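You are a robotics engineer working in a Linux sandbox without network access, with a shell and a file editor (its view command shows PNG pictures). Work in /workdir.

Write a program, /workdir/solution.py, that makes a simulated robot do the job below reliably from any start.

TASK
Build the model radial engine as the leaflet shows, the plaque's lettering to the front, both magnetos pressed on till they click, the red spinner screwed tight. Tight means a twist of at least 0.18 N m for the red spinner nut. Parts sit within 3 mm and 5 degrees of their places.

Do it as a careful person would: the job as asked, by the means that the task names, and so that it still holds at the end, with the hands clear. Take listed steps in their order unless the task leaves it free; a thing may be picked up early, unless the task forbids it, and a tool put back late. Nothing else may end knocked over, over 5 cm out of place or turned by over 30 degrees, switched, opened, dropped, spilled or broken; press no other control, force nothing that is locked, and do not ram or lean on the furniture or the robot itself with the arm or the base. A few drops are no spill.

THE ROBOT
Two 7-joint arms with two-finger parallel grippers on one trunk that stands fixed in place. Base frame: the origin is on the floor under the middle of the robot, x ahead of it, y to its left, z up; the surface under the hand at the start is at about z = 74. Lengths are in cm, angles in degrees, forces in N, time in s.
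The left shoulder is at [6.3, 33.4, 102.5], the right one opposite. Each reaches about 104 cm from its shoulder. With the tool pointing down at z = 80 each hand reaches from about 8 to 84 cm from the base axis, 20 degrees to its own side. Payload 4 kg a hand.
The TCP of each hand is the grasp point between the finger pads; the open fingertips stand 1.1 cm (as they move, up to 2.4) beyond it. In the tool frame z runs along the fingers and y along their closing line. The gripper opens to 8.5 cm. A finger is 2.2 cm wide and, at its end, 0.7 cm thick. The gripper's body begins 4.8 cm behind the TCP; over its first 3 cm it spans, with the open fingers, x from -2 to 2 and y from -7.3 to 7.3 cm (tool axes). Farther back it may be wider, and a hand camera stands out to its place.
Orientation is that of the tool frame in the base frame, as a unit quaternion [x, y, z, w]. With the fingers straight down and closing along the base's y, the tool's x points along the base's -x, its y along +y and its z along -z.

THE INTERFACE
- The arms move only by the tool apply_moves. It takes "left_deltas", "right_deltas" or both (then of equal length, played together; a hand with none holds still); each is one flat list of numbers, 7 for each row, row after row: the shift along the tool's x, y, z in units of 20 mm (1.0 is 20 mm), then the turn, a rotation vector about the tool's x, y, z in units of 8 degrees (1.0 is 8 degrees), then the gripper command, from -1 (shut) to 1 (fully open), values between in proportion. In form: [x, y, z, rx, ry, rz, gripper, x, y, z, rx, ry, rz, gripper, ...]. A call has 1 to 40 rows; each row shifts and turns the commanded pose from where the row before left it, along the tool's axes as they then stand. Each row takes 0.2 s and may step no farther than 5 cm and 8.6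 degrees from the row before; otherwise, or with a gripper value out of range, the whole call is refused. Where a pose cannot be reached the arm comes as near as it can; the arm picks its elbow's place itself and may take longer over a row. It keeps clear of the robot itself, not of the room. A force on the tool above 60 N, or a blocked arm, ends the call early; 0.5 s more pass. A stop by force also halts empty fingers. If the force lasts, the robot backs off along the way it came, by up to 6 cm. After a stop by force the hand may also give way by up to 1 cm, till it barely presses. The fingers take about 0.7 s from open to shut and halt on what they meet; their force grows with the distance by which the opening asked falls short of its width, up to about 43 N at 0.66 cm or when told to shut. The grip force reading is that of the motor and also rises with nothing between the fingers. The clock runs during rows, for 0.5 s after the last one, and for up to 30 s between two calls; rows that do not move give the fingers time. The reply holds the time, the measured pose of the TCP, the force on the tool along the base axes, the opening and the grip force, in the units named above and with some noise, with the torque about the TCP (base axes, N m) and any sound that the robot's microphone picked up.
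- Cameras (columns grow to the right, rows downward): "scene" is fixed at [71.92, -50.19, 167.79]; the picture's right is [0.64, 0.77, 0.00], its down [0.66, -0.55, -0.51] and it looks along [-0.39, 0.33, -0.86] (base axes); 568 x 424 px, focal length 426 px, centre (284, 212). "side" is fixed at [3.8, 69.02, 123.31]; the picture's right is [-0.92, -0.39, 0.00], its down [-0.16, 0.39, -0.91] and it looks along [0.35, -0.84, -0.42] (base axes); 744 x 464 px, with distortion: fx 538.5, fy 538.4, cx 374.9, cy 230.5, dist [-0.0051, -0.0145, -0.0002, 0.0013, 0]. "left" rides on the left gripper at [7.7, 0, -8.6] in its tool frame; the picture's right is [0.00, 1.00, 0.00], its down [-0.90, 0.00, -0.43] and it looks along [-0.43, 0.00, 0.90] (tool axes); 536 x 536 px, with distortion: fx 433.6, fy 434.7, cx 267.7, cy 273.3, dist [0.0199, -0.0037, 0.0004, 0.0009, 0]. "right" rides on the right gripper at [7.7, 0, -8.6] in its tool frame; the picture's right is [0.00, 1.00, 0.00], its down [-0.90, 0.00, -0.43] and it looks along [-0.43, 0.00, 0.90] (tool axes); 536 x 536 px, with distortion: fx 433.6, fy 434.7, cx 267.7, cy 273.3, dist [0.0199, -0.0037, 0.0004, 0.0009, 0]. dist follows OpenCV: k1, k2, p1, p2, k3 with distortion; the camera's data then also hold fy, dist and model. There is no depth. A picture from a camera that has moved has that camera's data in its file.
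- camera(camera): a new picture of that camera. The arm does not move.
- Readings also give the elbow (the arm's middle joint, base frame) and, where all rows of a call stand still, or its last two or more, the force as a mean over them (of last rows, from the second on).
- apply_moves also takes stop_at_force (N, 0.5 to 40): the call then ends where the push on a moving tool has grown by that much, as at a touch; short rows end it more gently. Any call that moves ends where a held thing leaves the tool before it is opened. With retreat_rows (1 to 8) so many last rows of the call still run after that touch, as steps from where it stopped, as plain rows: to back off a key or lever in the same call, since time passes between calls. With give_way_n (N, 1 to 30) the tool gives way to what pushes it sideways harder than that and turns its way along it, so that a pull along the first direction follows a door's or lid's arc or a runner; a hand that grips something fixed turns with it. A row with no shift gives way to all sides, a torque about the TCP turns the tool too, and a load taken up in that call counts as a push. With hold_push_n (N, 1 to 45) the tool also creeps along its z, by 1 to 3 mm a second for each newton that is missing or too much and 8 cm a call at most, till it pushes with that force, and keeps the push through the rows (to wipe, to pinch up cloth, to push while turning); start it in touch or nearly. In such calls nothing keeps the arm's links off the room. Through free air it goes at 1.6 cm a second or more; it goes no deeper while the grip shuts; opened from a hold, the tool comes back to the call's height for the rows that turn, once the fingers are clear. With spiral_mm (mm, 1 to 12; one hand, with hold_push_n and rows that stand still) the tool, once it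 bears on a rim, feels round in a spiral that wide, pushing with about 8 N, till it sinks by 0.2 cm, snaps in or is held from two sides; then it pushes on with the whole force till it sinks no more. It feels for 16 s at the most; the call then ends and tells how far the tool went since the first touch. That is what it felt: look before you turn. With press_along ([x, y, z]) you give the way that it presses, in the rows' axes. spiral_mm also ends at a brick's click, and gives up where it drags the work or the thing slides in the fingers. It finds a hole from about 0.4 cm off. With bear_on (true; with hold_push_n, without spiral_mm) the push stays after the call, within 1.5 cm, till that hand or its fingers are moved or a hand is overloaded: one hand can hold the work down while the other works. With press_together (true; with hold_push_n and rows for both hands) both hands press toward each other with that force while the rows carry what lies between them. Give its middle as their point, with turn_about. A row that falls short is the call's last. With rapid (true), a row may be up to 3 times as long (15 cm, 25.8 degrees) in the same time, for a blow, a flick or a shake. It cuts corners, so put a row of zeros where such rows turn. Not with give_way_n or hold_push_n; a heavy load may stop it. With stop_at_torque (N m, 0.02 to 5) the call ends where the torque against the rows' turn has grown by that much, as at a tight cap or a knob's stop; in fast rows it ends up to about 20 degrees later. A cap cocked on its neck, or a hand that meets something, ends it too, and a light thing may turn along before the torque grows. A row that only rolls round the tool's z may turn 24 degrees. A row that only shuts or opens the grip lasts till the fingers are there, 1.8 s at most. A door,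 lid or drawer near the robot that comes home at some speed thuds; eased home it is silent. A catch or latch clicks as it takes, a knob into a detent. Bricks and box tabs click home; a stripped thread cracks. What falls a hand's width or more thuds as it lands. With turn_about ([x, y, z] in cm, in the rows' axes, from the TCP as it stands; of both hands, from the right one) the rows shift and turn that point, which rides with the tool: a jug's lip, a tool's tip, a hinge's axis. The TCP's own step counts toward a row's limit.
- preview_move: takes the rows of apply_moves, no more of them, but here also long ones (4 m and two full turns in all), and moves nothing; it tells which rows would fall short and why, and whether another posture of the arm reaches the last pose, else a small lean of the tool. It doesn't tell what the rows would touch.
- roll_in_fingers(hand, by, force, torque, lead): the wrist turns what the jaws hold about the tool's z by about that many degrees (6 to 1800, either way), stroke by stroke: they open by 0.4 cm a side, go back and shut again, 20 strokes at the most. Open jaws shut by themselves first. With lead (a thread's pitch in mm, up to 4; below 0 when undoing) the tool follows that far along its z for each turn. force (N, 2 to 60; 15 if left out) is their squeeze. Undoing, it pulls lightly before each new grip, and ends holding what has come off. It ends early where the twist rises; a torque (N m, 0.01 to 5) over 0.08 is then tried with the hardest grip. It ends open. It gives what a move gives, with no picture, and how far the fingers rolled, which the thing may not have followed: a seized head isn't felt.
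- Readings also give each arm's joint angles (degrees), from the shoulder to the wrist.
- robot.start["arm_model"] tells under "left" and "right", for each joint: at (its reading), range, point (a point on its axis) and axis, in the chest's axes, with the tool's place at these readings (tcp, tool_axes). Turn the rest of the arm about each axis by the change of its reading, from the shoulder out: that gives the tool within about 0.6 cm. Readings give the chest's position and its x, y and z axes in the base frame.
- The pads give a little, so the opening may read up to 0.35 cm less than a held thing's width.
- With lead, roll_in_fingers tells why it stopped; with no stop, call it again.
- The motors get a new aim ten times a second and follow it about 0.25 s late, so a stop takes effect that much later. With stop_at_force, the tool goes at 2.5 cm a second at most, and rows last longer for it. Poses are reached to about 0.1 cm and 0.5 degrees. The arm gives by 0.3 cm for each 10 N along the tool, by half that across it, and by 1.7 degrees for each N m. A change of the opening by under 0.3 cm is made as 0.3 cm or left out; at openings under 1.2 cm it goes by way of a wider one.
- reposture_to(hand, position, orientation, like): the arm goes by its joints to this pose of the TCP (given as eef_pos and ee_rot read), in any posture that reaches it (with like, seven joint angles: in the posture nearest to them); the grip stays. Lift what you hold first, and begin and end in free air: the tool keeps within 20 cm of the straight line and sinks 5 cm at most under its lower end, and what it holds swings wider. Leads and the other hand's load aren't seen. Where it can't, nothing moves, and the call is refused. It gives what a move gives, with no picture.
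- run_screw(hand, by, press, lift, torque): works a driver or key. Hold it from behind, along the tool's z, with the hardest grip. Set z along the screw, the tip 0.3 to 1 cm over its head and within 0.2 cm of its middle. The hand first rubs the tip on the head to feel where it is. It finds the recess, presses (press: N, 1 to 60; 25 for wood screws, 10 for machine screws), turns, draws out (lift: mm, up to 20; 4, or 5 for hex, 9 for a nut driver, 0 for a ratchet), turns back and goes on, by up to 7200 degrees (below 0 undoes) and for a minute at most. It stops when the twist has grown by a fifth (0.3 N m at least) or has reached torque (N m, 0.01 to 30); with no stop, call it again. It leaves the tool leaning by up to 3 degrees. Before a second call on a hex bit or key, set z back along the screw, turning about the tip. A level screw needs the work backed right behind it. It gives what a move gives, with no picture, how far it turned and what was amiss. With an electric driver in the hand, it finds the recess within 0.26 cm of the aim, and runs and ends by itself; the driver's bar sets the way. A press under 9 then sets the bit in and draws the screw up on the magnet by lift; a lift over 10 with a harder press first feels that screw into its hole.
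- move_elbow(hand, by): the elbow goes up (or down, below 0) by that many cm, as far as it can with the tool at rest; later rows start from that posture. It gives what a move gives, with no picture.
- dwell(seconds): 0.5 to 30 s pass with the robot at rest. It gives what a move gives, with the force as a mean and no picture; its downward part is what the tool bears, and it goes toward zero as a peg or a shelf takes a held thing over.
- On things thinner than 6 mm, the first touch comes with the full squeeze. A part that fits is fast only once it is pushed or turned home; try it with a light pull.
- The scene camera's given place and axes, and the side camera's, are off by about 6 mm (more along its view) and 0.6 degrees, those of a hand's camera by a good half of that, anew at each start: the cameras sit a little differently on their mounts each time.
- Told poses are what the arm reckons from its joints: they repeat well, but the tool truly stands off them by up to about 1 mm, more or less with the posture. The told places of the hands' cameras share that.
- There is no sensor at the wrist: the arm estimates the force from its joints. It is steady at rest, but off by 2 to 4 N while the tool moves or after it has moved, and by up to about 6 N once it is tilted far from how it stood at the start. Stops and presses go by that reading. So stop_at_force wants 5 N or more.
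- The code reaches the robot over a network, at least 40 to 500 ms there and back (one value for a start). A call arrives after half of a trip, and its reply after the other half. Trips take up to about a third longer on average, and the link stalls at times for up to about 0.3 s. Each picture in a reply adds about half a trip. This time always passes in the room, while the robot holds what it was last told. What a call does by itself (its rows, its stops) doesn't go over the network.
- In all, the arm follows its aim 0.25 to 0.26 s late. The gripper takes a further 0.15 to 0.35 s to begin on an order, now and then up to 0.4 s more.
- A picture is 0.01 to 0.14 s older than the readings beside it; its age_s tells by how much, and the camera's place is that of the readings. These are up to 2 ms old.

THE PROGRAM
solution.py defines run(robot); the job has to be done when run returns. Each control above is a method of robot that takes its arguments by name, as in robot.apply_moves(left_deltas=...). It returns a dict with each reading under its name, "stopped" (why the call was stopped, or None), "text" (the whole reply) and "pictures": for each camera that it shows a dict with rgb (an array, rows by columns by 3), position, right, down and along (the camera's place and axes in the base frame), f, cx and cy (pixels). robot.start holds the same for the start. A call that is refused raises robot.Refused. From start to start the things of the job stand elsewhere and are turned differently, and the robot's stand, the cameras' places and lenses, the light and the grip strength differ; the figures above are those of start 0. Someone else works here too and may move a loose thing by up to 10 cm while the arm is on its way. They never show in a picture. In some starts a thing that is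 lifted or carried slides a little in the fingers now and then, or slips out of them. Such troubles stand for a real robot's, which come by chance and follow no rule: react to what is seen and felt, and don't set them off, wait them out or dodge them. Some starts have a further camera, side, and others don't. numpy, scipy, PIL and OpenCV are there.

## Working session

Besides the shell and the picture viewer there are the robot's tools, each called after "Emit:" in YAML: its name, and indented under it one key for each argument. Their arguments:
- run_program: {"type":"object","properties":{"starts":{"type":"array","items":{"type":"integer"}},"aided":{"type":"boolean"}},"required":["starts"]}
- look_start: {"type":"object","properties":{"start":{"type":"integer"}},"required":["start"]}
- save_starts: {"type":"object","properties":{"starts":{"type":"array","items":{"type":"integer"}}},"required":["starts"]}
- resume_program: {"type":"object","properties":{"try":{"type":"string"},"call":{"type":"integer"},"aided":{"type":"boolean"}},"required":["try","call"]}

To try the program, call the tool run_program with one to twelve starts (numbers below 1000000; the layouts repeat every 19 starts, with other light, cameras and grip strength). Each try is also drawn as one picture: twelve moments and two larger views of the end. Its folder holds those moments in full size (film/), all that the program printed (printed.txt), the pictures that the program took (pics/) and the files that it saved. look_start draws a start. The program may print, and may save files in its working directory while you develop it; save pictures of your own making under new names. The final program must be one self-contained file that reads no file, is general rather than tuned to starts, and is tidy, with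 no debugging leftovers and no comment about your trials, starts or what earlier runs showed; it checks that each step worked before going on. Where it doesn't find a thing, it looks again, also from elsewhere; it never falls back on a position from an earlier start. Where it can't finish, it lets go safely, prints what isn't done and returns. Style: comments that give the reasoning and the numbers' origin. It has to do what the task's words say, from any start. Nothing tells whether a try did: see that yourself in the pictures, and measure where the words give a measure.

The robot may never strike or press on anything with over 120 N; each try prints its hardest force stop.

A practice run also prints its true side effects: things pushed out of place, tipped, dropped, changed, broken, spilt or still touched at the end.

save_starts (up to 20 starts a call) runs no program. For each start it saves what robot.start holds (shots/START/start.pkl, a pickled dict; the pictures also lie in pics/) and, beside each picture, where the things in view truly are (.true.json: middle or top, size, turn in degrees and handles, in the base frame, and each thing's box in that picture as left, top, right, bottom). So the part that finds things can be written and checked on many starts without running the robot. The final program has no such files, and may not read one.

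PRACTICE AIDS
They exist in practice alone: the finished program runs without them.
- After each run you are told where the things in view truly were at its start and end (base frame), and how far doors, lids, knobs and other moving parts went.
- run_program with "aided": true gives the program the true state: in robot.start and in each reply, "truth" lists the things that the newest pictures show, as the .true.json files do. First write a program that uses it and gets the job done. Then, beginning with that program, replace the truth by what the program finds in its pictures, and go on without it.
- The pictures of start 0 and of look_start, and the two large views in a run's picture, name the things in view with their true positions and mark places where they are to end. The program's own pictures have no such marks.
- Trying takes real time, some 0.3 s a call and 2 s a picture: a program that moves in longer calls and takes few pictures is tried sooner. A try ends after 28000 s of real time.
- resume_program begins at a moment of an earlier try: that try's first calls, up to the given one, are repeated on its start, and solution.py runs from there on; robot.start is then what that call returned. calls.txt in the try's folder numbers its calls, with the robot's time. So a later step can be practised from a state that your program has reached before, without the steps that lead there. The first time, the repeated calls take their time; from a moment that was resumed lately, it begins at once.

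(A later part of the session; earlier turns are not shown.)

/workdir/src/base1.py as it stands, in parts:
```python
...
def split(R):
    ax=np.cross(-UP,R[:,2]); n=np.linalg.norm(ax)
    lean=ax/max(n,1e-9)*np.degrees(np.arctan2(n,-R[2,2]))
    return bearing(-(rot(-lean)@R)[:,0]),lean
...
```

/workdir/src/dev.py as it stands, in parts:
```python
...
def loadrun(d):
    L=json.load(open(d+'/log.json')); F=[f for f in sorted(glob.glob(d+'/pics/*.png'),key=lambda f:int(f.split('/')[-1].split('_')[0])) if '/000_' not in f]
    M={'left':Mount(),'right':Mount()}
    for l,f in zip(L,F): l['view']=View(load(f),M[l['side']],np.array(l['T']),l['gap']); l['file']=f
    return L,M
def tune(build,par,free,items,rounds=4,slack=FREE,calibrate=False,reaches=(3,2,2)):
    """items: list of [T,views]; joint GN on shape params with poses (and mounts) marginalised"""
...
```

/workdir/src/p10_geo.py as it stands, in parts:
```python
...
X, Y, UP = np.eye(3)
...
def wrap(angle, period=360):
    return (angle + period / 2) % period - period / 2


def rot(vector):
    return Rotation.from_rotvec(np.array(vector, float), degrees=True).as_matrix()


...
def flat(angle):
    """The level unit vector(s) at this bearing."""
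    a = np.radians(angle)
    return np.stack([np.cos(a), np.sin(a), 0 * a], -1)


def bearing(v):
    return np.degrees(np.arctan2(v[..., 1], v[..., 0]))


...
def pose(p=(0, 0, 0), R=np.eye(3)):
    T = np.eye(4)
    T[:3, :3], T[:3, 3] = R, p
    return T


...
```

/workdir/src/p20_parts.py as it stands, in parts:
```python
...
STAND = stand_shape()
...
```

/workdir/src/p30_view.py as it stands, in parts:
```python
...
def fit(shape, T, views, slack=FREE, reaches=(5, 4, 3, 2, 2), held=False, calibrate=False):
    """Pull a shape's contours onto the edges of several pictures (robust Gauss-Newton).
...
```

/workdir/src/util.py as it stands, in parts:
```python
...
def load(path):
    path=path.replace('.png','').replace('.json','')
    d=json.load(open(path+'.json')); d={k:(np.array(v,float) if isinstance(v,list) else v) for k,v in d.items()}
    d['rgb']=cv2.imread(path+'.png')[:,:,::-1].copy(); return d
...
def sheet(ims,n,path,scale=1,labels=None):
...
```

Emit:
run_program:
  starts: [19,21,29,30,31,34,36]
  aided: true

```text
start 19: the program ran to its end; ended at 166 s after 83 calls; force stops 0; side effects: none; picture: runs/007_start19/film.png
truly, at the start (base frame, cm): engine stand middle [37.4, -11.4, 83.9], turned 109.0 degrees; engine cylinder middle [29.0, 15.3, 76.3], turned -19.0 degrees; engine cylinder middle [25.9, 8.6, 76.2], turned -30.0 degrees; engine cylinder middle [26.8, 2.5, 76.2], turned -4.0 degrees; engine cylinder middle [38.0, 21.7, 76.3], turned 2.0 degrees; engine cylinder middle [44.3, 10.3, 76.3], turned -81.0 degrees; engine cylinder middle [40.8, 28.8, 75.3], turned 4.0 degrees; engine cylinder middle [38.8, 11.5, 76.3], turned 64.0 degrees; brass plaque middle [47.5, 9.0, 76.2], turned -88.0 degrees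; cam gear middle [45.0, -36.8, 75.6], turned 178.0 degrees; front cover middle [44.5, -28.8, 76.3], turned -94.0 degrees; nose case middle [43.4, -45.0, 76.0], turned -94.0 degrees; thrust collar middle [37.2, -39.1, 75.4], turned -121.0 degrees; wooden propeller middle [52.0, -36.8, 75.6], turned -94.0 degrees; hub plate middle [34.7, -45.1, 75.3], turned -174.0 degrees; magneto middle [36.2, -26.6, 76.0], turned 73.0 degrees
truly, at the end (base frame, cm): engine stand middle [37.4, -11.4, 83.9], turned 109.0 degrees; engine cylinder middle [29.0, 15.3, 76.3], turned -19.0 degrees; engine cylinder middle [25.9, 8.6, 76.2], turned -30.0 degrees; engine cylinder middle [26.8, 2.5, 76.2], turned -4.0 degrees; engine cylinder middle [38.0, 21.7, 76.3], turned 2.0 degrees; engine cylinder middle [44.3, 10.3, 76.3], turned -81.0 degrees; engine cylinder middle [40.8, 28.8, 75.3], turned 4.0 degrees; engine cylinder middle [38.8, 11.5, 76.3], turned 64.0 degrees; brass plaque middle [47.5, 9.0, 76.2], turned -88.0 degrees; cam gear middle [45.0, -36.8, 75.6], turned 178.0 degrees; front cover middle [44.5, -28.8, 76.3], turned -94.0 degrees; nose case middle [43.4, -45.0, 76.0], turned -94.0 degrees; thrust collar middle [37.2, -39.1, 75.4], turned -121.0 degrees; wooden propeller middle [52.0, -36.8, 75.6], turned -94.0 degrees; hub plate middle [34.7, -45.1, 75.3], turned -174.0 degrees; magneto middle [36.2, -26.6, 76.0], turned 73.0 degrees

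start 21: the program ran to its end; ended at 152 s after 87 calls; force stops 0; side effects: none; picture: runs/007_start21/film.png
truly, at the start (base frame, cm): engine stand middle [35.9, 9.0, 83.9], turned 101.0 degrees; engine cylinder middle [24.4, 47.1, 75.9], turned 174.0 degrees; engine cylinder middle [25.1, 27.3, 76.3], turned -74.0 degrees; engine cylinder middle [26.1, 40.0, 76.3], turned 131.0 degrees; engine cylinder middle [39.1, 39.7, 76.3], turned 157.0 degrees; engine cylinder middle [37.6, 45.6, 76.3], turned 0.0 degrees; engine cylinder middle [38.0, 25.5, 76.3], turned -46.0 degrees; engine cylinder middle [47.0, 39.0, 76.3], turned -122.0 degrees; brass plaque middle [47.2, 28.6, 76.2], turned -92.0 degrees; cam gear middle [43.7, -18.9, 75.6], turned -88.0 degrees; front cover middle [44.7, -7.3, 76.3], turned 37.0 degrees; nose case middle [44.0, -26.2, 76.0], turned -88.0 degrees; thrust collar middle [36.7, -12.6, 75.4], turned 100.0 degrees; wooden propeller middle [55.8, -20.1, 75.4], turned 89.0 degrees; hub plate middle [36.1, -22.8, 75.3], turned 41.0 degrees; magneto middle [35.7, -9.2, 76.0], turned -88.0 degrees
truly, at the end (base frame, cm): engine stand middle [35.9, 9.0, 83.9], turned 101.0 degrees; engine cylinder middle [24.4, 47.1, 75.9], turned 174.0 degrees; engine cylinder middle [25.1, 27.3, 76.3], turned -74.0 degrees; engine cylinder middle [26.1, 40.0, 76.3], turned 131.0 degrees; engine cylinder middle [39.1, 39.7, 76.3], turned 157.0 degrees; engine cylinder middle [37.6, 45.6, 76.3], turned 0.0 degrees; engine cylinder middle [38.0, 25.5, 76.3], turned -46.0 degrees; engine cylinder middle [47.0, 39.0, 76.3], turned -122.0 degrees; brass plaque middle [47.2, 28.6, 76.2], turned -92.0 degrees; cam gear middle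 [43.7, -18.9, 75.6], turned -88.0 degrees; front cover middle [44.7, -7.3, 76.3], turned 37.0 degrees; nose case middle [44.0, -26.2, 76.0], turned -88.0 degrees; thrust collar middle [36.7, -12.6, 75.4], turned 100.0 degrees; wooden propeller middle [55.8, -20.1, 75.4], turned 89.0 degrees; hub plate middle [36.1, -22.8, 75.3], turned 41.0 degrees; magneto middle [35.7, -9.2, 76.0], turned -88.0 degrees

start 29: the program ran to its end; ended at 152 s after 83 calls; force stops 0; side effects: none; picture: runs/007_start29/film.png
truly, at the start (base frame, cm): engine stand middle [48.1, 8.0, 83.9], turned -112.0 degrees; engine cylinder middle [47.1, 21.3, 76.3], turned -7.0 degrees; engine cylinder middle [63.2, 27.6, 75.3], turned -85.0 degrees; engine cylinder middle [34.7, 49.9, 75.3], turned 174.0 degrees; engine cylinder middle [42.0, 31.2, 76.3], turned 125.0 degrees; engine cylinder middle [33.2, 22.8, 76.3], turned -174.0 degrees; engine cylinder middle [33.1, 32.9, 76.3], turned -111.0 degrees; engine cylinder middle [52.1, 42.4, 76.3], turned 95.0 degrees; brass plaque middle [52.6, 29.5, 76.2], turned -90.0 degrees; cam gear middle [48.3, -18.5, 75.6], turned -90.0 degrees; front cover middle [48.3, -9.5, 76.3], turned -90.0 degrees; nose case middle [50.2, -25.0, 76.0], turned -118.0 degrees; thrust collar middle [51.2, -30.9, 75.0], turned 179.0 degrees; wooden propeller middle [56.3, -17.0, 75.6], turned -90.0 degrees; hub plate middle [31.0, -28.8, 75.3], turned -106.0 degrees; magneto middle [40.6, -8.5, 76.0], turned -90.0 degrees
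truly, at the end (base frame, cm): engine stand middle [48.1, 8.0, 83.9], turned -112.0 degrees; engine cylinder middle [47.1, 21.3, 76.3], turned -7.0 degrees; engine cylinder middle [63.2, 27.6, 75.3], turned -85.0 degrees; engine cylinder middle [34.7, 49.9, 75.3], turned 174.0 degrees; engine cylinder middle [42.0, 31.2, 76.3], turned 125.0 degrees; engine cylinder middle [33.2, 22.8, 76.3], turned -174.0 degrees; engine cylinder middle [33.1, 32.9, 76.3], turned -111.0 degrees; engine cylinder middle [52.1, 42.4, 76.3], turned 95.0 degrees; brass plaque middle [52.6, 29.5, 76.2], turned -90.0 degrees; cam gear middle [48.3, -18.5, 75.6], turned -90.0 degrees; front cover middle [48.3, -9.5, 76.3], turned -90.0 degrees; nose case middle [50.2, -25.0, 76.0], turned -118.0 degrees; thrust collar middle [51.2, -30.9, 75.0], turned 179.0 degrees; wooden propeller middle [56.3, -17.0, 75.6], turned -90.0 degrees; hub plate middle [31.0, -28.8, 75.3], turned -106.0 degrees; magneto middle [40.6, -8.5, 76.0], turned -90.0 degrees

start 30: the program ran to its end; ended at 136 s after 80 calls; force stops 0; side effects: none; picture: runs/007_start30/film.png
truly, at the start (base frame, cm): engine stand middle [48.0, 8.4, 83.9], turned -82.0 degrees; engine cylinder middle [43.7, 38.4, 76.3], turned -171.0 degrees; engine cylinder middle [41.5, 29.4, 76.3], turned -73.0 degrees; engine cylinder middle [42.9, 20.9, 76.1], turned 115.0 degrees; engine cylinder middle [50.5, 40.4, 76.3], turned 80.0 degrees; engine cylinder middle [56.3, 19.2, 75.4], turned -167.0 degrees; engine cylinder middle [49.9, 27.9, 76.3], turned 67.0 degrees; engine cylinder middle [57.2, 42.5, 76.3], turned 0.0 degrees; brass plaque middle [57.6, 29.5, 76.2], turned -90.0 degrees; cam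 gear middle [56.5, -15.8, 75.6], turned 123.0 degrees; front cover middle [55.6, -7.3, 76.3], turned 94.0 degrees; nose case middle [54.8, -26.2, 76.0], turned -93.0 degrees; thrust collar middle [36.2, -10.8, 75.0], turned -94.0 degrees; wooden propeller middle [66.1, -23.3, 75.6], turned -95.0 degrees; hub plate middle [43.0, -12.6, 75.3], turned -76.0 degrees; magneto middle [46.6, -8.1, 76.0], turned 135.0 degrees
truly, at the end (base frame, cm): engine stand middle [48.0, 8.4, 83.9], turned -82.0 degrees; engine cylinder middle [43.7, 38.4, 76.3], turned -171.0 degrees; engine cylinder middle [41.5, 29.4, 76.3], turned -73.0 degrees; engine cylinder middle [42.9, 20.9, 76.1], turned 115.0 degrees; engine cylinder middle [50.5, 40.4, 76.3], turned 80.0 degrees; engine cylinder middle [56.3, 19.2, 75.4], turned -167.0 degrees; engine cylinder middle [49.9, 27.9, 76.3], turned 67.0 degrees; engine cylinder middle [57.2, 42.5, 76.3], turned 0.0 degrees; brass plaque middle [57.6, 29.5, 76.2], turned -90.0 degrees; cam gear middle [56.5, -15.8, 75.6], turned 123.0 degrees; front cover middle [55.6, -7.3, 76.3], turned 94.0 degrees; nose case middle [54.8, -26.2, 76.0], turned -93.0 degrees; thrust collar middle [36.2, -10.8, 75.0], turned -94.0 degrees; wooden propeller middle [66.1, -23.3, 75.6], turned -95.0 degrees; hub plate middle [43.0, -12.6, 75.3], turned -76.0 degrees; magneto middle [46.6, -8.1, 76.0], turned 135.0 degrees

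start 31: the program ran to its end; ended at 153 s after 87 calls; force stops 0; side effects: none; picture: runs/007_start31/film.png
truly, at the start (base frame, cm): engine stand middle [43.4, -7.4, 83.9], turned -7.0 degrees; engine cylinder middle [40.5, 30.5, 76.3], turned 170.0 degrees; engine cylinder middle [36.8, 22.9, 76.2], turned -62.0 degrees; engine cylinder middle [40.0, 8.9, 76.3], turned 107.0 degrees; engine cylinder middle [42.5, 24.3, 76.3], turned -2.0 degrees; engine cylinder middle [56.3, 30.6, 76.3], turned 167.0 degrees; engine cylinder middle [48.1, 11.0, 76.3], turned 118.0 degrees; engine cylinder middle [56.2, 21.9, 76.3], turned -148.0 degrees; brass plaque middle [57.6, 14.5, 76.2], turned -90.0 degrees; cam gear middle [51.2, -33.3, 75.6], turned 45.0 degrees; front cover middle [53.7, -24.4, 76.3], turned -89.0 degrees; nose case middle [53.9, -40.7, 76.0], turned -89.0 degrees; thrust collar middle [35.8, -26.6, 75.4], turned 36.0 degrees; wooden propeller middle [67.4, -41.2, 75.2], turned -45.0 degrees; hub plate middle [34.9, -21.0, 75.2], turned -108.0 degrees; magneto middle [46.0, -23.5, 76.0], turned -89.0 degrees
truly, at the end (base frame, cm): engine stand middle [43.4, -7.4, 83.9], turned -7.0 degrees; engine cylinder middle [40.5, 30.5, 76.3], turned 170.0 degrees; engine cylinder middle [36.8, 22.9, 76.2], turned -62.0 degrees; engine cylinder middle [40.0, 8.9, 76.3], turned 107.0 degrees; engine cylinder middle [42.5, 24.3, 76.3], turned -2.0 degrees; engine cylinder middle [56.3, 30.6, 76.3], turned 167.0 degrees; engine cylinder middle [48.1, 11.0, 76.3], turned 118.0 degrees; engine cylinder middle [56.2, 21.9, 76.3], turned -148.0 degrees; brass plaque middle [57.6, 14.5, 76.2], turned -90.0 degrees; cam gear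 middle [51.2, -33.3, 75.6], turned 45.0 degrees; front cover middle [53.7, -24.4, 76.3], turned -89.0 degrees; nose case middle [53.9, -40.7, 76.0], turned -89.0 degrees; thrust collar middle [35.8, -26.6, 75.4], turned 36.0 degrees; wooden propeller middle [67.4, -41.2, 75.2], turned -45.0 degrees; hub plate middle [34.9, -21.0, 75.2], turned -108.0 degrees; magneto middle [46.0, -23.5, 76.0], turned -89.0 degrees

start 34: the program ran to its end; ended at 151 s after 86 calls; force stops 0; side effects: none; picture: runs/007_start34/film.png
truly, at the start (base frame, cm): engine stand middle [49.3, 3.8, 83.9], turned 42.0 degrees; engine cylinder middle [36.9, 35.0, 76.3], turned -114.0 degrees; engine cylinder middle [29.4, 36.0, 76.1], turned 180.0 degrees; engine cylinder middle [28.8, 12.7, 75.6], turned 150.0 degrees; engine cylinder middle [44.4, 38.4, 76.3], turned 118.0 degrees; engine cylinder middle [30.3, 24.9, 76.3], turned -150.0 degrees; engine cylinder middle [46.5, 20.0, 76.3], turned -60.0 degrees; engine cylinder middle [51.9, 32.9, 76.3], turned -15.0 degrees; brass plaque middle [52.6, 24.5, 76.2], turned -90.0 degrees; cam gear middle [48.3, -23.5, 75.6], turned -90.0 degrees; front cover middle [48.3, -14.5, 76.3], turned -90.0 degrees; nose case middle [48.3, -30.8, 76.0], turned -90.0 degrees; thrust collar middle [40.2, -35.6, 75.0], turned 145.0 degrees; wooden propeller middle [56.3, -22.0, 75.6], turned -90.0 degrees; hub plate middle [30.2, -33.1, 75.3], turned -17.0 degrees; magneto middle [40.6, -13.5, 76.0], turned -90.0 degrees
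truly, at the end (base frame, cm): engine stand middle [49.3, 3.8, 83.9], turned 42.0 degrees; engine cylinder middle [36.9, 35.0, 76.3], turned -114.0 degrees; engine cylinder middle [29.4, 36.0, 76.1], turned 180.0 degrees; engine cylinder middle [28.8, 12.7, 75.6], turned 150.0 degrees; engine cylinder middle [44.4, 38.4, 76.3], turned 118.0 degrees; engine cylinder middle [30.3, 24.9, 76.3], turned -150.0 degrees; engine cylinder middle [46.5, 20.0, 76.3], turned -60.0 degrees; engine cylinder middle [51.9, 32.9, 76.3], turned -15.0 degrees; brass plaque middle [52.6, 24.5, 76.2], turned -90.0 degrees; cam gear middle [48.3, -23.5, 75.6], turned -90.0 degrees; front cover middle [48.3, -14.5, 76.3], turned -90.0 degrees; nose case middle [48.3, -30.8, 76.0], turned -90.0 degrees; thrust collar middle [40.2, -35.6, 75.0], turned 145.0 degrees; wooden propeller middle [56.3, -22.0, 75.6], turned -90.0 degrees; hub plate middle [30.2, -33.1, 75.3], turned -17.0 degrees; magneto middle [40.6, -13.5, 76.0], turned -90.0 degrees

start 36: the program ran to its end; ended at 134 s after 80 calls; force stops 0; side effects: none; picture: runs/007_start36/film.png
truly, at the start (base frame, cm): engine stand middle [50.3, -0.3, 83.9], turned -167.0 degrees; engine cylinder middle [36.5, 33.6, 76.3], turned 20.0 degrees; engine cylinder middle [39.1, 26.5, 76.3], turned -144.0 degrees; engine cylinder middle [39.1, 16.6, 76.3], turned -1.0 degrees; engine cylinder middle [47.8, 33.3, 76.3], turned 143.0 degrees; engine cylinder middle [36.7, 9.0, 75.3], turned -173.0 degrees; engine cylinder middle [46.7, 19.2, 76.3], turned -115.0 degrees; engine cylinder middle [55.8, 29.4, 76.3], turned -34.0 degrees; brass plaque middle [56.7, 20.3, 76.2], turned -91.0 degrees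; cam gear middle [53.0, -28.1, 75.6], turned -84.0 degrees; front cover middle [52.2, -19.1, 76.3], turned -84.0 degrees; nose case middle [53.7, -35.3, 76.0], turned -84.0 degrees; thrust collar middle [46.5, -13.4, 75.0], turned -77.0 degrees; wooden propeller middle [60.8, -25.8, 75.6], turned -84.0 degrees; hub plate middle [34.6, -28.4, 75.3], turned 74.0 degrees; magneto middle [45.2, -19.2, 76.0], turned -64.0 degrees
truly, at the end (base frame, cm): engine stand middle [50.3, -0.3, 83.9], turned -167.0 degrees; engine cylinder middle [36.5, 33.6, 76.3], turned 20.0 degrees; engine cylinder middle [39.1, 26.5, 76.3], turned -144.0 degrees; engine cylinder middle [39.1, 16.6, 76.3], turned -1.0 degrees; engine cylinder middle [47.8, 33.3, 76.3], turned 143.0 degrees; engine cylinder middle [36.7, 9.0, 75.3], turned -173.0 degrees; engine cylinder middle [46.7, 19.2, 76.3], turned -115.0 degrees; engine cylinder middle [55.8, 29.4, 76.3], turned -34.0 degrees; brass plaque middle [56.7, 20.3, 76.2], turned -91.0 degrees; cam gear middle [53.0, -28.1, 75.6], turned -84.0 degrees; front cover middle [52.2, -19.1, 76.3], turned -84.0 degrees; nose case middle [53.7, -35.3, 76.0], turned -84.0 degrees; thrust collar middle [46.5, -13.4, 75.0], turned -77.0 degrees; wooden propeller middle [60.8, -25.8, 75.6], turned -84.0 degrees; hub plate middle [34.6, -28.4, 75.3], turned 74.0 degrees; magneto middle [45.2, -19.2, 76.0], turned -64.0 degrees
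```

```bash
cd /workdir; python3 -c "
import json,numpy as np
L=json.load(open('runs/007_start21/log.json'))
for l in L[:28]: print(l['side'][0],l['tag'],np.round(l['q']).astype(int),round(l['tw']),l['t'])
"
```

```text
l survey [166 -33 109  83  15  99 130] 157 7.7
l survey [175 -36 122  64  27  97 126] 145 11.9
l survey [145 -29 125  72  21  92 128] 145 15.8
l survey [126 -13 142  94  -1  95 153] 159 20.4
l stand [144  -2 104 118   4  58 150] 150 24.1
l stand [163 -20 121 107  10  57  47] 66 28.6
l stand [ 176  -22   92  125   56   62 -107] -83 33.5
l stand [ 153  -19   96  113   21   66 -143] -121 39.0
l 1 [ 117  -18  151  132   16   33 -152] -140 45.2
l 1 [ 113  -16  152  143   18   24 -151] -136 46.9
l 3 [ 129  -18  137  134   20   37 -138] -119 51.2
l 3 [ 120  -17  138  143   23   29 -133] -111 52.9
l 6 [154 -18 139 134  21  34  15] 34 60.4
l 6 [158 -28 138 126  31  37   3] 32 62.1
l 8 [138 -42 120 109  44  56  88] 128 67.2
l 8 [147 -43 124 111  46  52  79] 119 68.8
r survey [  5  24 -38  80   3  97 144] -157 77.8
r survey [  9  31 -32  62  13  94 134] -146 80.3
r survey [-16  24 -24  70   7  90 137] -145 83.1
r survey [-38  12 -21  92  -4  95 154] -159 85.8
r stand [ 36  32 -47  86  27  71 120] -141 90.1
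r stand [49 21 -7 94 -7 58 54] -57 96.2
r stand [ 80  13  16 114  23  38 -60] 66 100.7
r stand [  66   32   26   75  -13   76 -105] 116 105.2
r 9 [  9  33 -11 102   8  46 117] -124 112.4
r 9 [ 13  30 -10 112   8  38 113] -120 114.1
r 10 [ 22  39 -13  88  10  54 115] -123 118.0
r 10 [ 25  36 -13 100  11  46 110] -120 119.6
```

```bash
cd /workdir
cat >> src/dev.py <<'EOF'
NAMES={'engine cylinder':'cylinder','brass plaque':'plaque','wooden propeller':'propeller'}
def truepose(t):
    n=NAMES.get(t['name'],t['name']); c=np.array(t['centre'],float)
    if n=='engine stand': return n,pose([*(c-2.4*flat(t['yaw']-90))[:2],74],rot(UP*(t['yaw']-90)))
    if n=='cylinder': return n,pose(c,rot(UP*t['yaw']))@pose([-2.98,0,-.15])
    return n,pose([*c[:2],t['foot_top_z'][0]],rot(UP*(t['yaw']-90)))
def calibrated(d):
    L,M=loadrun(d); S={}
    for side in M:
        ls=[l for l in L if l['tag']=='stand' and l['side']==side]
        S[side]=fit(STAND,truepose(ls[-1]['truth'][0])[1],[l['view'] for l in ls],(1,1,.03,.001,.001,5),(14,12,10,8,8,6,6,5,4,3,3,2,2),calibrate=True)
        px=np.concatenate([l['view'].tone[::6,::6].reshape(-1,3) for l in L if l['tag']=='survey' and l['side']==side])
        if 'bench_colour' in globals(): M[side].white=bench_colour([l['view'] for l in L if l['tag']=='survey' and l['side']==side])
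    return L,M,S
DATA=sorted(glob.glob('/workdir/runs/00[67]_*'))
EOF
cat > src/p40_find.py <<'EOF'
def bench_colour(views):
    """The colour of the pale bench top, which fills much of a survey picture, scaled to a mean of 1."""
    pixels = np.concatenate([view.tone[::6, ::6].reshape(-1, 3) for view in views])
    pixels = pixels[(pixels.min(1) > np.percentile(pixels.min(1), 60)) & (pixels.max(1) < 250)]
    colour = np.median(pixels / pixels.mean(1, keepdims=True), axis=0)
    return (colour / colour.mean()).astype(np.float32)


EOF
cat > /tmp/t.py <<'EOF'
import sys; sys.path.insert(0,'src')
from dev import *
import inspect,collections
items=collections.defaultdict(list); ims=[]
for d in DATA:
    L,M,S=calibrated(d); T0=truepose(L[-1]['truth'][0])[1]
    print(d[-2:],*[f"{s} {S[s][0][:3,3]-T0[:3,3]} {wrap(bearing(S[s][0][:3,0])-bearing(T0[:3,0])):.2f} {S[s][1]:.2f} {M[s].error[:3,3]} {M[s].white}" for s in M])
    ims+=[L[3]['view'].rgb,[l for l in L if l['side']=='right'][2]['view'].rgb]
    for i,t in enumerate(L[0]['truth']):
        vs=[l['view'] for l in L if l['tag']==i]; n,T=truepose(t)
        if vs and t['tilt']==0 and '007' in d and len(items[n])<12: items[n].append([T,vs])
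sheet(ims,5,'v/a.png',.6)
for n,b,fixed in (('cylinder',cylinder_shape,'fz0 sx sz tx'),('cam gear',gear_shape,'top'),('front cover',cover_shape,'top'),('nose case',nose_shape,'top'),('magneto',magneto_shape,''),('propeller',propeller_shape,'')):
    par={k:v.default for k,v in inspect.signature(b).parameters.items()}; T0=[i[0].copy() for i in items[n]]
    if n=='cylinder':
        for i in items[n]: i[0][2,3]=76.1 if i[0][2,3]>75.6 else 75.2
    print(n); tune(b,par,[k for k in par if k not in fixed.split()],items[n],6,(1,1,.01,.001,.001,5),reaches=(4,3,2))
    e=np.array([i[0][:3,3]-t[:3,3] for i,t in zip(items[n],T0)]); print(e.mean(0),e.std(0))
EOF
time python3 /tmp/t.py
```

```text
20 left [-0.117 -0.079 -0.005] 0.03 0.67 [ 0.06  -0.084 -0.605] [1.041 1.012 0.947] right [-0.044 -0.062  0.014] -0.09 0.73 [ 0.012 -0.181 -0.468] [1.055 1.01  0.935]
24 left [-0.027 -0.078 -0.017] -1.83 0.67 [ 0.466  0.17  -0.159] [1.011 1.019 0.97 ] right [0.071 0.005 0.013] -0.23 0.68 [-0.118  0.016 -0.012] [0.998 1.02  0.982]
28 left [ 0.006 -0.071 -0.026] -0.63 0.70 [-0.026  0.024 -0.177] [1.051 1.009 0.941] right [ 0.201 -0.067  0.13 ] -1.09 0.65 [-0.133 -0.202 -0.259] [1.067 1.004 0.929]
19 left [-0.126 -0.036  0.022] -0.55 0.70 [ 0.122 -0.24   0.496] [1.02 1.01 0.97] right [ 0.055  0.032 -0.043] -0.61 0.70 [-0.097  0.337 -0.58 ] [0.988 1.016 0.996]
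21 left [ 0.102  0.035 -0.08 ] -0.14 0.66 [-0.044  0.012  0.259] [1.039 1.014 0.947] right [-0.092  0.014  0.062] 0.16 0.66 [-0.181  0.21  -0.014] [1.029 1.024 0.947]
29 left [-0.034  0.005 -0.033] -0.07 0.67 [-0.191 -0.041 -1.094] [1.026 0.997 0.976] right [ 0.11  -0.001 -0.006] 0.16 0.72 [ 0.427 -0.064 -0.501] [1.055 1.002 0.943]
30 left [ 0.145  0.005 -0.134] 0.51 0.69 [ 0.016 -0.271 -0.502] [1.038 1.    0.961] right [-0.086 -0.017  0.073] 0.35 0.69 [ 0.118  0.214 -0.324] [0.977 1.016 1.007]
31 left [ 0.108  0.067 -0.034] 0.07 0.74 [ 0.132  0.104 -0.012] [1.003 1.001 0.997] right [ 0.    -0.11   0.072] 0.02 0.70 [-0.282 -0.255 -0.325] [1.088 0.989 0.924]
34 left [ 0.089 -0.102 -0.043] -0.11 0.76 [-0.061 -0.002 -0.639] [1.016 1.002 0.983] right [-0.009 -0.034  0.086] -0.07 0.66 [-0.394 -0.044 -0.088] [1.02 1.01 0.97]
36 left [ 0.015 -0.142 -0.085] -0.22 0.75 [-0.01   0.162  0.954] [1.022 1.006 0.972] right [-0.092 -0.045  0.041] -0.00 0.71 [ 0.194 -0.062  0.272] [1.028 1.008 0.964]
cylinder
[0.64 0.6  0.58 0.49 0.62 0.51 0.58 0.64 0.63 0.59] {'ft': 0.219, 'fw': 0.976, 'fz0': -1.2, 'fz1': 1.251, 'neck': 0.647, 'b0': 0.806, 'b1': 3.257, 'rb': 1.129, 'rh': 1.254, 'r0': 4.728, 'r1': 5.688, 'ry0': 0.357, 'ry1': 1.089, 'rz0': -0.59, 'rz1': 1.295, 'cap': 5.978, 'py0': 0.287, 'pz0': 1.337, 'py1': 0.729, 'pz1': 1.217, 'tx': 0.9, 'sx': 4.1, 'sz': 1.5}
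[ 0.054  0.001 -0.053] [0.071 0.081 0.022]
cam gear
[0.47 0.43 0.51 0.48 0.44 0.46 0.48] {'r': 1.892, 'h': 0.758, 'hub': 0.784, 'top': 1.4, 'bore': 0.414}
[-0.01  -0.002  0.012] [0.054 0.043 0.02 ]
front cover
[0.79 0.71 0.74 0.74 0.77 0.7  0.72] {'lip': 3.603, 'r': 3.429, 'h': 1.83, 'boss': 1.469, 'top': 2.8, 'hy': 2.555, 'hr': 0.405, 'bore': 0.415}
[-0.016  0.003  0.002] [0.069 0.041 0.052]
nose case
[0.56 0.56 0.69 0.61 0.62 0.54 0.56] {'r': 1.506, 'h': 0.868, 'rt': 1.088, 'top': 2.2, 'bore': 0.414}
[-0.013 -0.013  0.014] [0.078 0.025 0.023]
magneto
[0.74 0.69 0.69 0.7  0.75 0.68 0.63] {'r': 0.896, 'h': 1.541, 'rc': 0.859, 'sh': 1.99, 'top': 2.2}
[-0.005 -0.002  0.009] [0.062 0.042 0.011]
propeller
[0.66 0.67 0.68 0.62 0.57] {'w0': 0.71, 'w1': 0.75, 'w2': 1.139, 'w3': 0.969, 'w4': 0.679, 'd0': 0.315, 'd1': 0.506, 'd2': 0.544, 'd3': 0.253, 'd4': 0.199, 'zc': 0.713, 'bore': 0.413}
[ 0.008  0.002 -0.005] [0.062 0.048 0.019]
real	0m22.287s
user	0m23.917s
sys	0m1.046s
```

View /workdir/v/a.png

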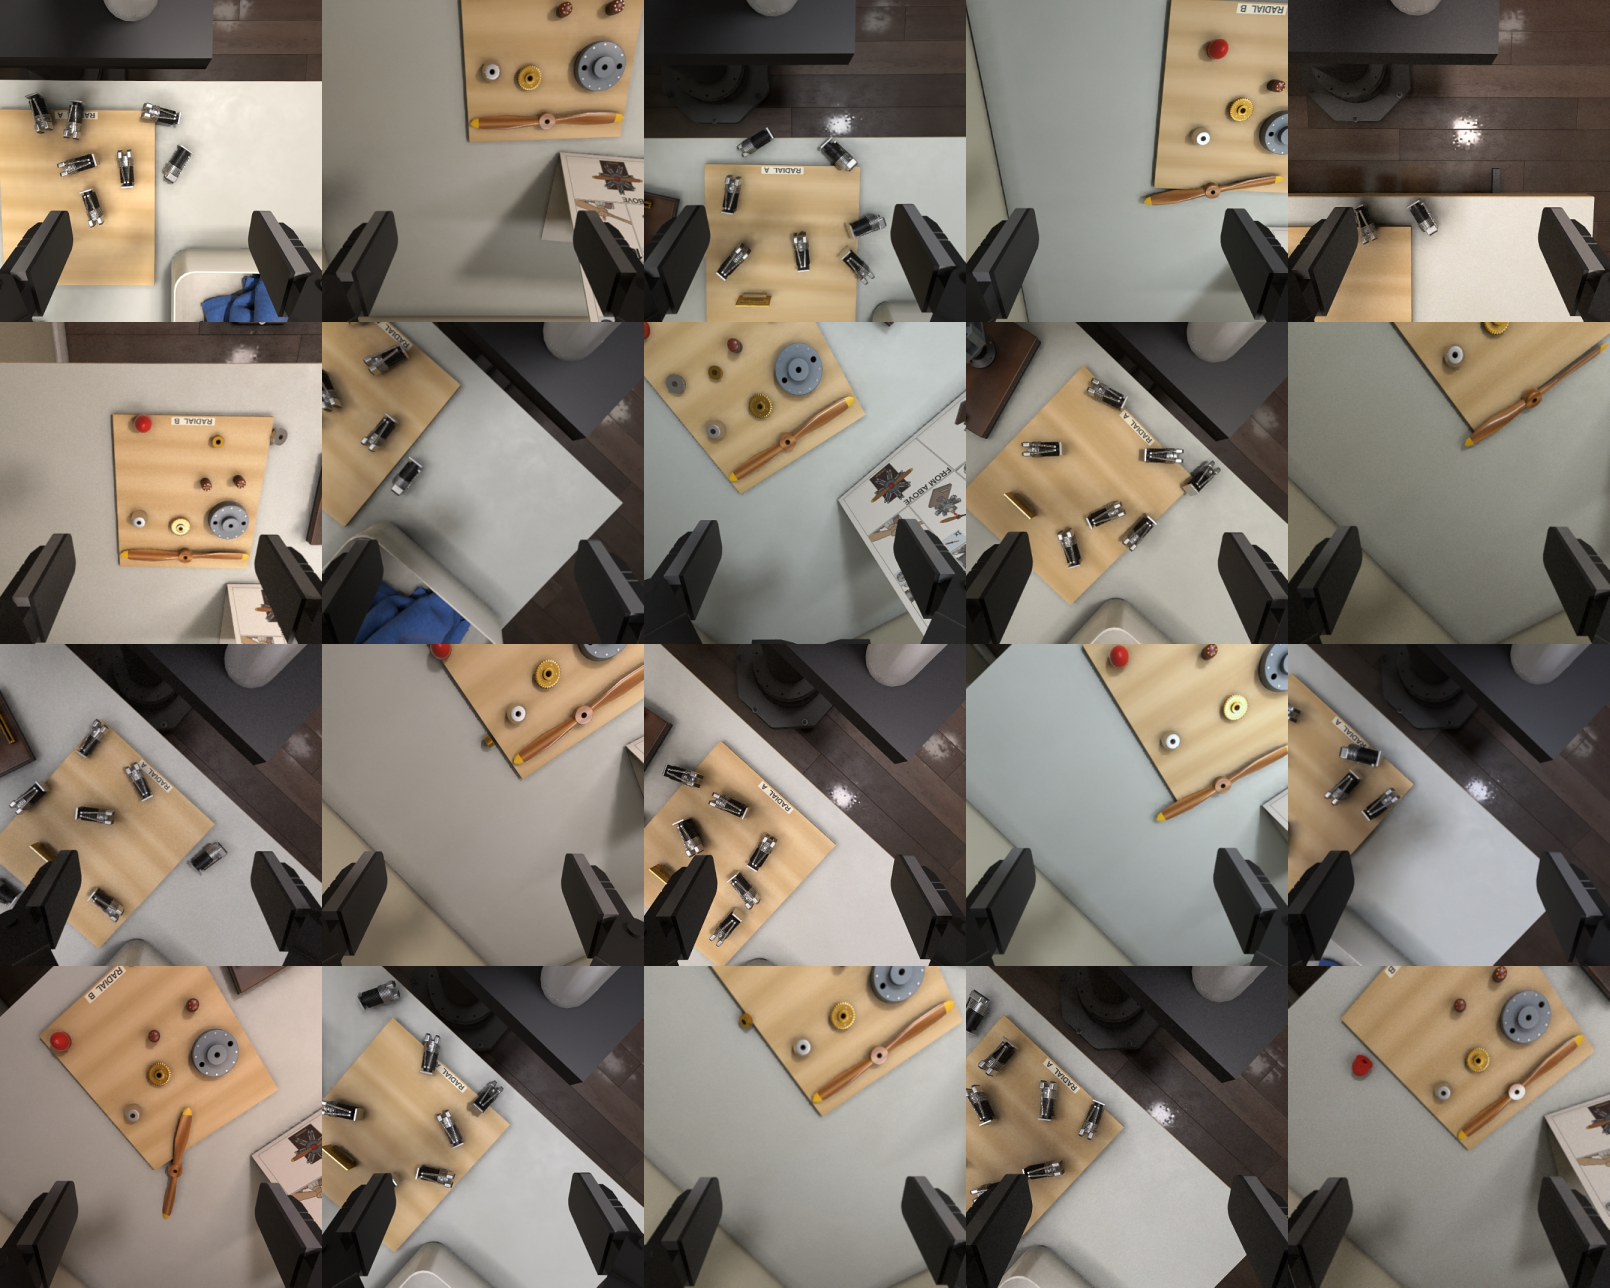

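```bash
cd /workdir && ls -la . src runs && wc -l src/*.py
```

```text
.:
total 68
drwxr-xr-x  8 agent agent  4096 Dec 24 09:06 .
drwxr-xr-x 22 root  root   4096 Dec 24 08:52 ..
drwxr-xr-x  2 agent agent  4096 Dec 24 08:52 pics
drwxr-xr-x 16 agent agent  4096 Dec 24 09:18 runs
drwxr-xr-x 21 agent agent  4096 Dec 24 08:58 shots
-rw-r--r--  1 agent agent 30430 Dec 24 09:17 solution.py
drwxr-xr-x  2 agent agent  4096 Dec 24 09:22 src
drwxr-xr-x  3 agent agent  4096 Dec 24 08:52 start0
drwxr-xr-x  2 agent agent  4096 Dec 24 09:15 v

runs:
total 64
drwxr-xr-x 16 agent agent 4096 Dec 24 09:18 .
drwxr-xr-x  8 agent agent 4096 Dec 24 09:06 ..
drwxr-xr-x  4 agent agent 4096 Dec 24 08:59 002_start0
drwxr-xr-x  4 agent agent 4096 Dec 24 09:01 003_start0
drwxr-xr-x  4 agent agent 4096 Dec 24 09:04 004_start0
drwxr-xr-x  4 agent agent 4096 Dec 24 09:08 005_start0
drwxr-xr-x  4 agent agent 4096 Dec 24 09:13 006_start20
drwxr-xr-x  4 agent agent 4096 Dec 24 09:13 006_start24
drwxr-xr-x  4 agent agent 4096 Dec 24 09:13 006_start28
drwxr-xr-x  4 agent agent 4096 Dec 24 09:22 007_start19
drwxr-xr-x  4 agent agent 4096 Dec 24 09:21 007_start21
drwxr-xr-x  4 agent agent 4096 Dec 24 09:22 007_start29
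drwxr-xr-x  4 agent agent 4096 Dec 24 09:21 007_start30
drwxr-xr-x  4 agent agent 4096 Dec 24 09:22 007_start31
drwxr-xr-x  4 agent agent 4096 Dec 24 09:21 007_start34
drwxr-xr-x  4 agent agent 4096 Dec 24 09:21 007_start36

src:
total 68
drwxr-xr-x 2 agent agent 4096 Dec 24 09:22 .
drwxr-xr-x 8 agent agent 4096 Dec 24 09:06 ..
-rw-r--r-- 1 agent agent 1696 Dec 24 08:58 base0.py
-rw-r--r-- 1 agent agent 3073 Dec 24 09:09 base1.py
-rw-r--r-- 1 agent agent 4829 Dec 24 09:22 dev.py
-rw-r--r-- 1 agent agent 6189 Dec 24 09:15 p10_geo.py
-rw-r--r-- 1 agent agent 9098 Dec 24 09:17 p20_parts.py
-rw-r--r-- 1 agent agent 7027 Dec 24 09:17 p30_view.py
-rw-r--r-- 1 agent agent  438 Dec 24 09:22 p40_find.py
-rw-r--r-- 1 agent agent 5972 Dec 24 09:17 p50_hand.py
-rw-r--r-- 1 agent agent 1724 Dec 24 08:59 util.py
   38 src/base0.py
   55 src/base1.py
   70 src/dev.py
  169 src/p10_geo.py
  178 src/p20_parts.py
  135 src/p30_view.py
    8 src/p40_find.py
  124 src/p50_hand.py
   31 src/util.py
  808 total
```

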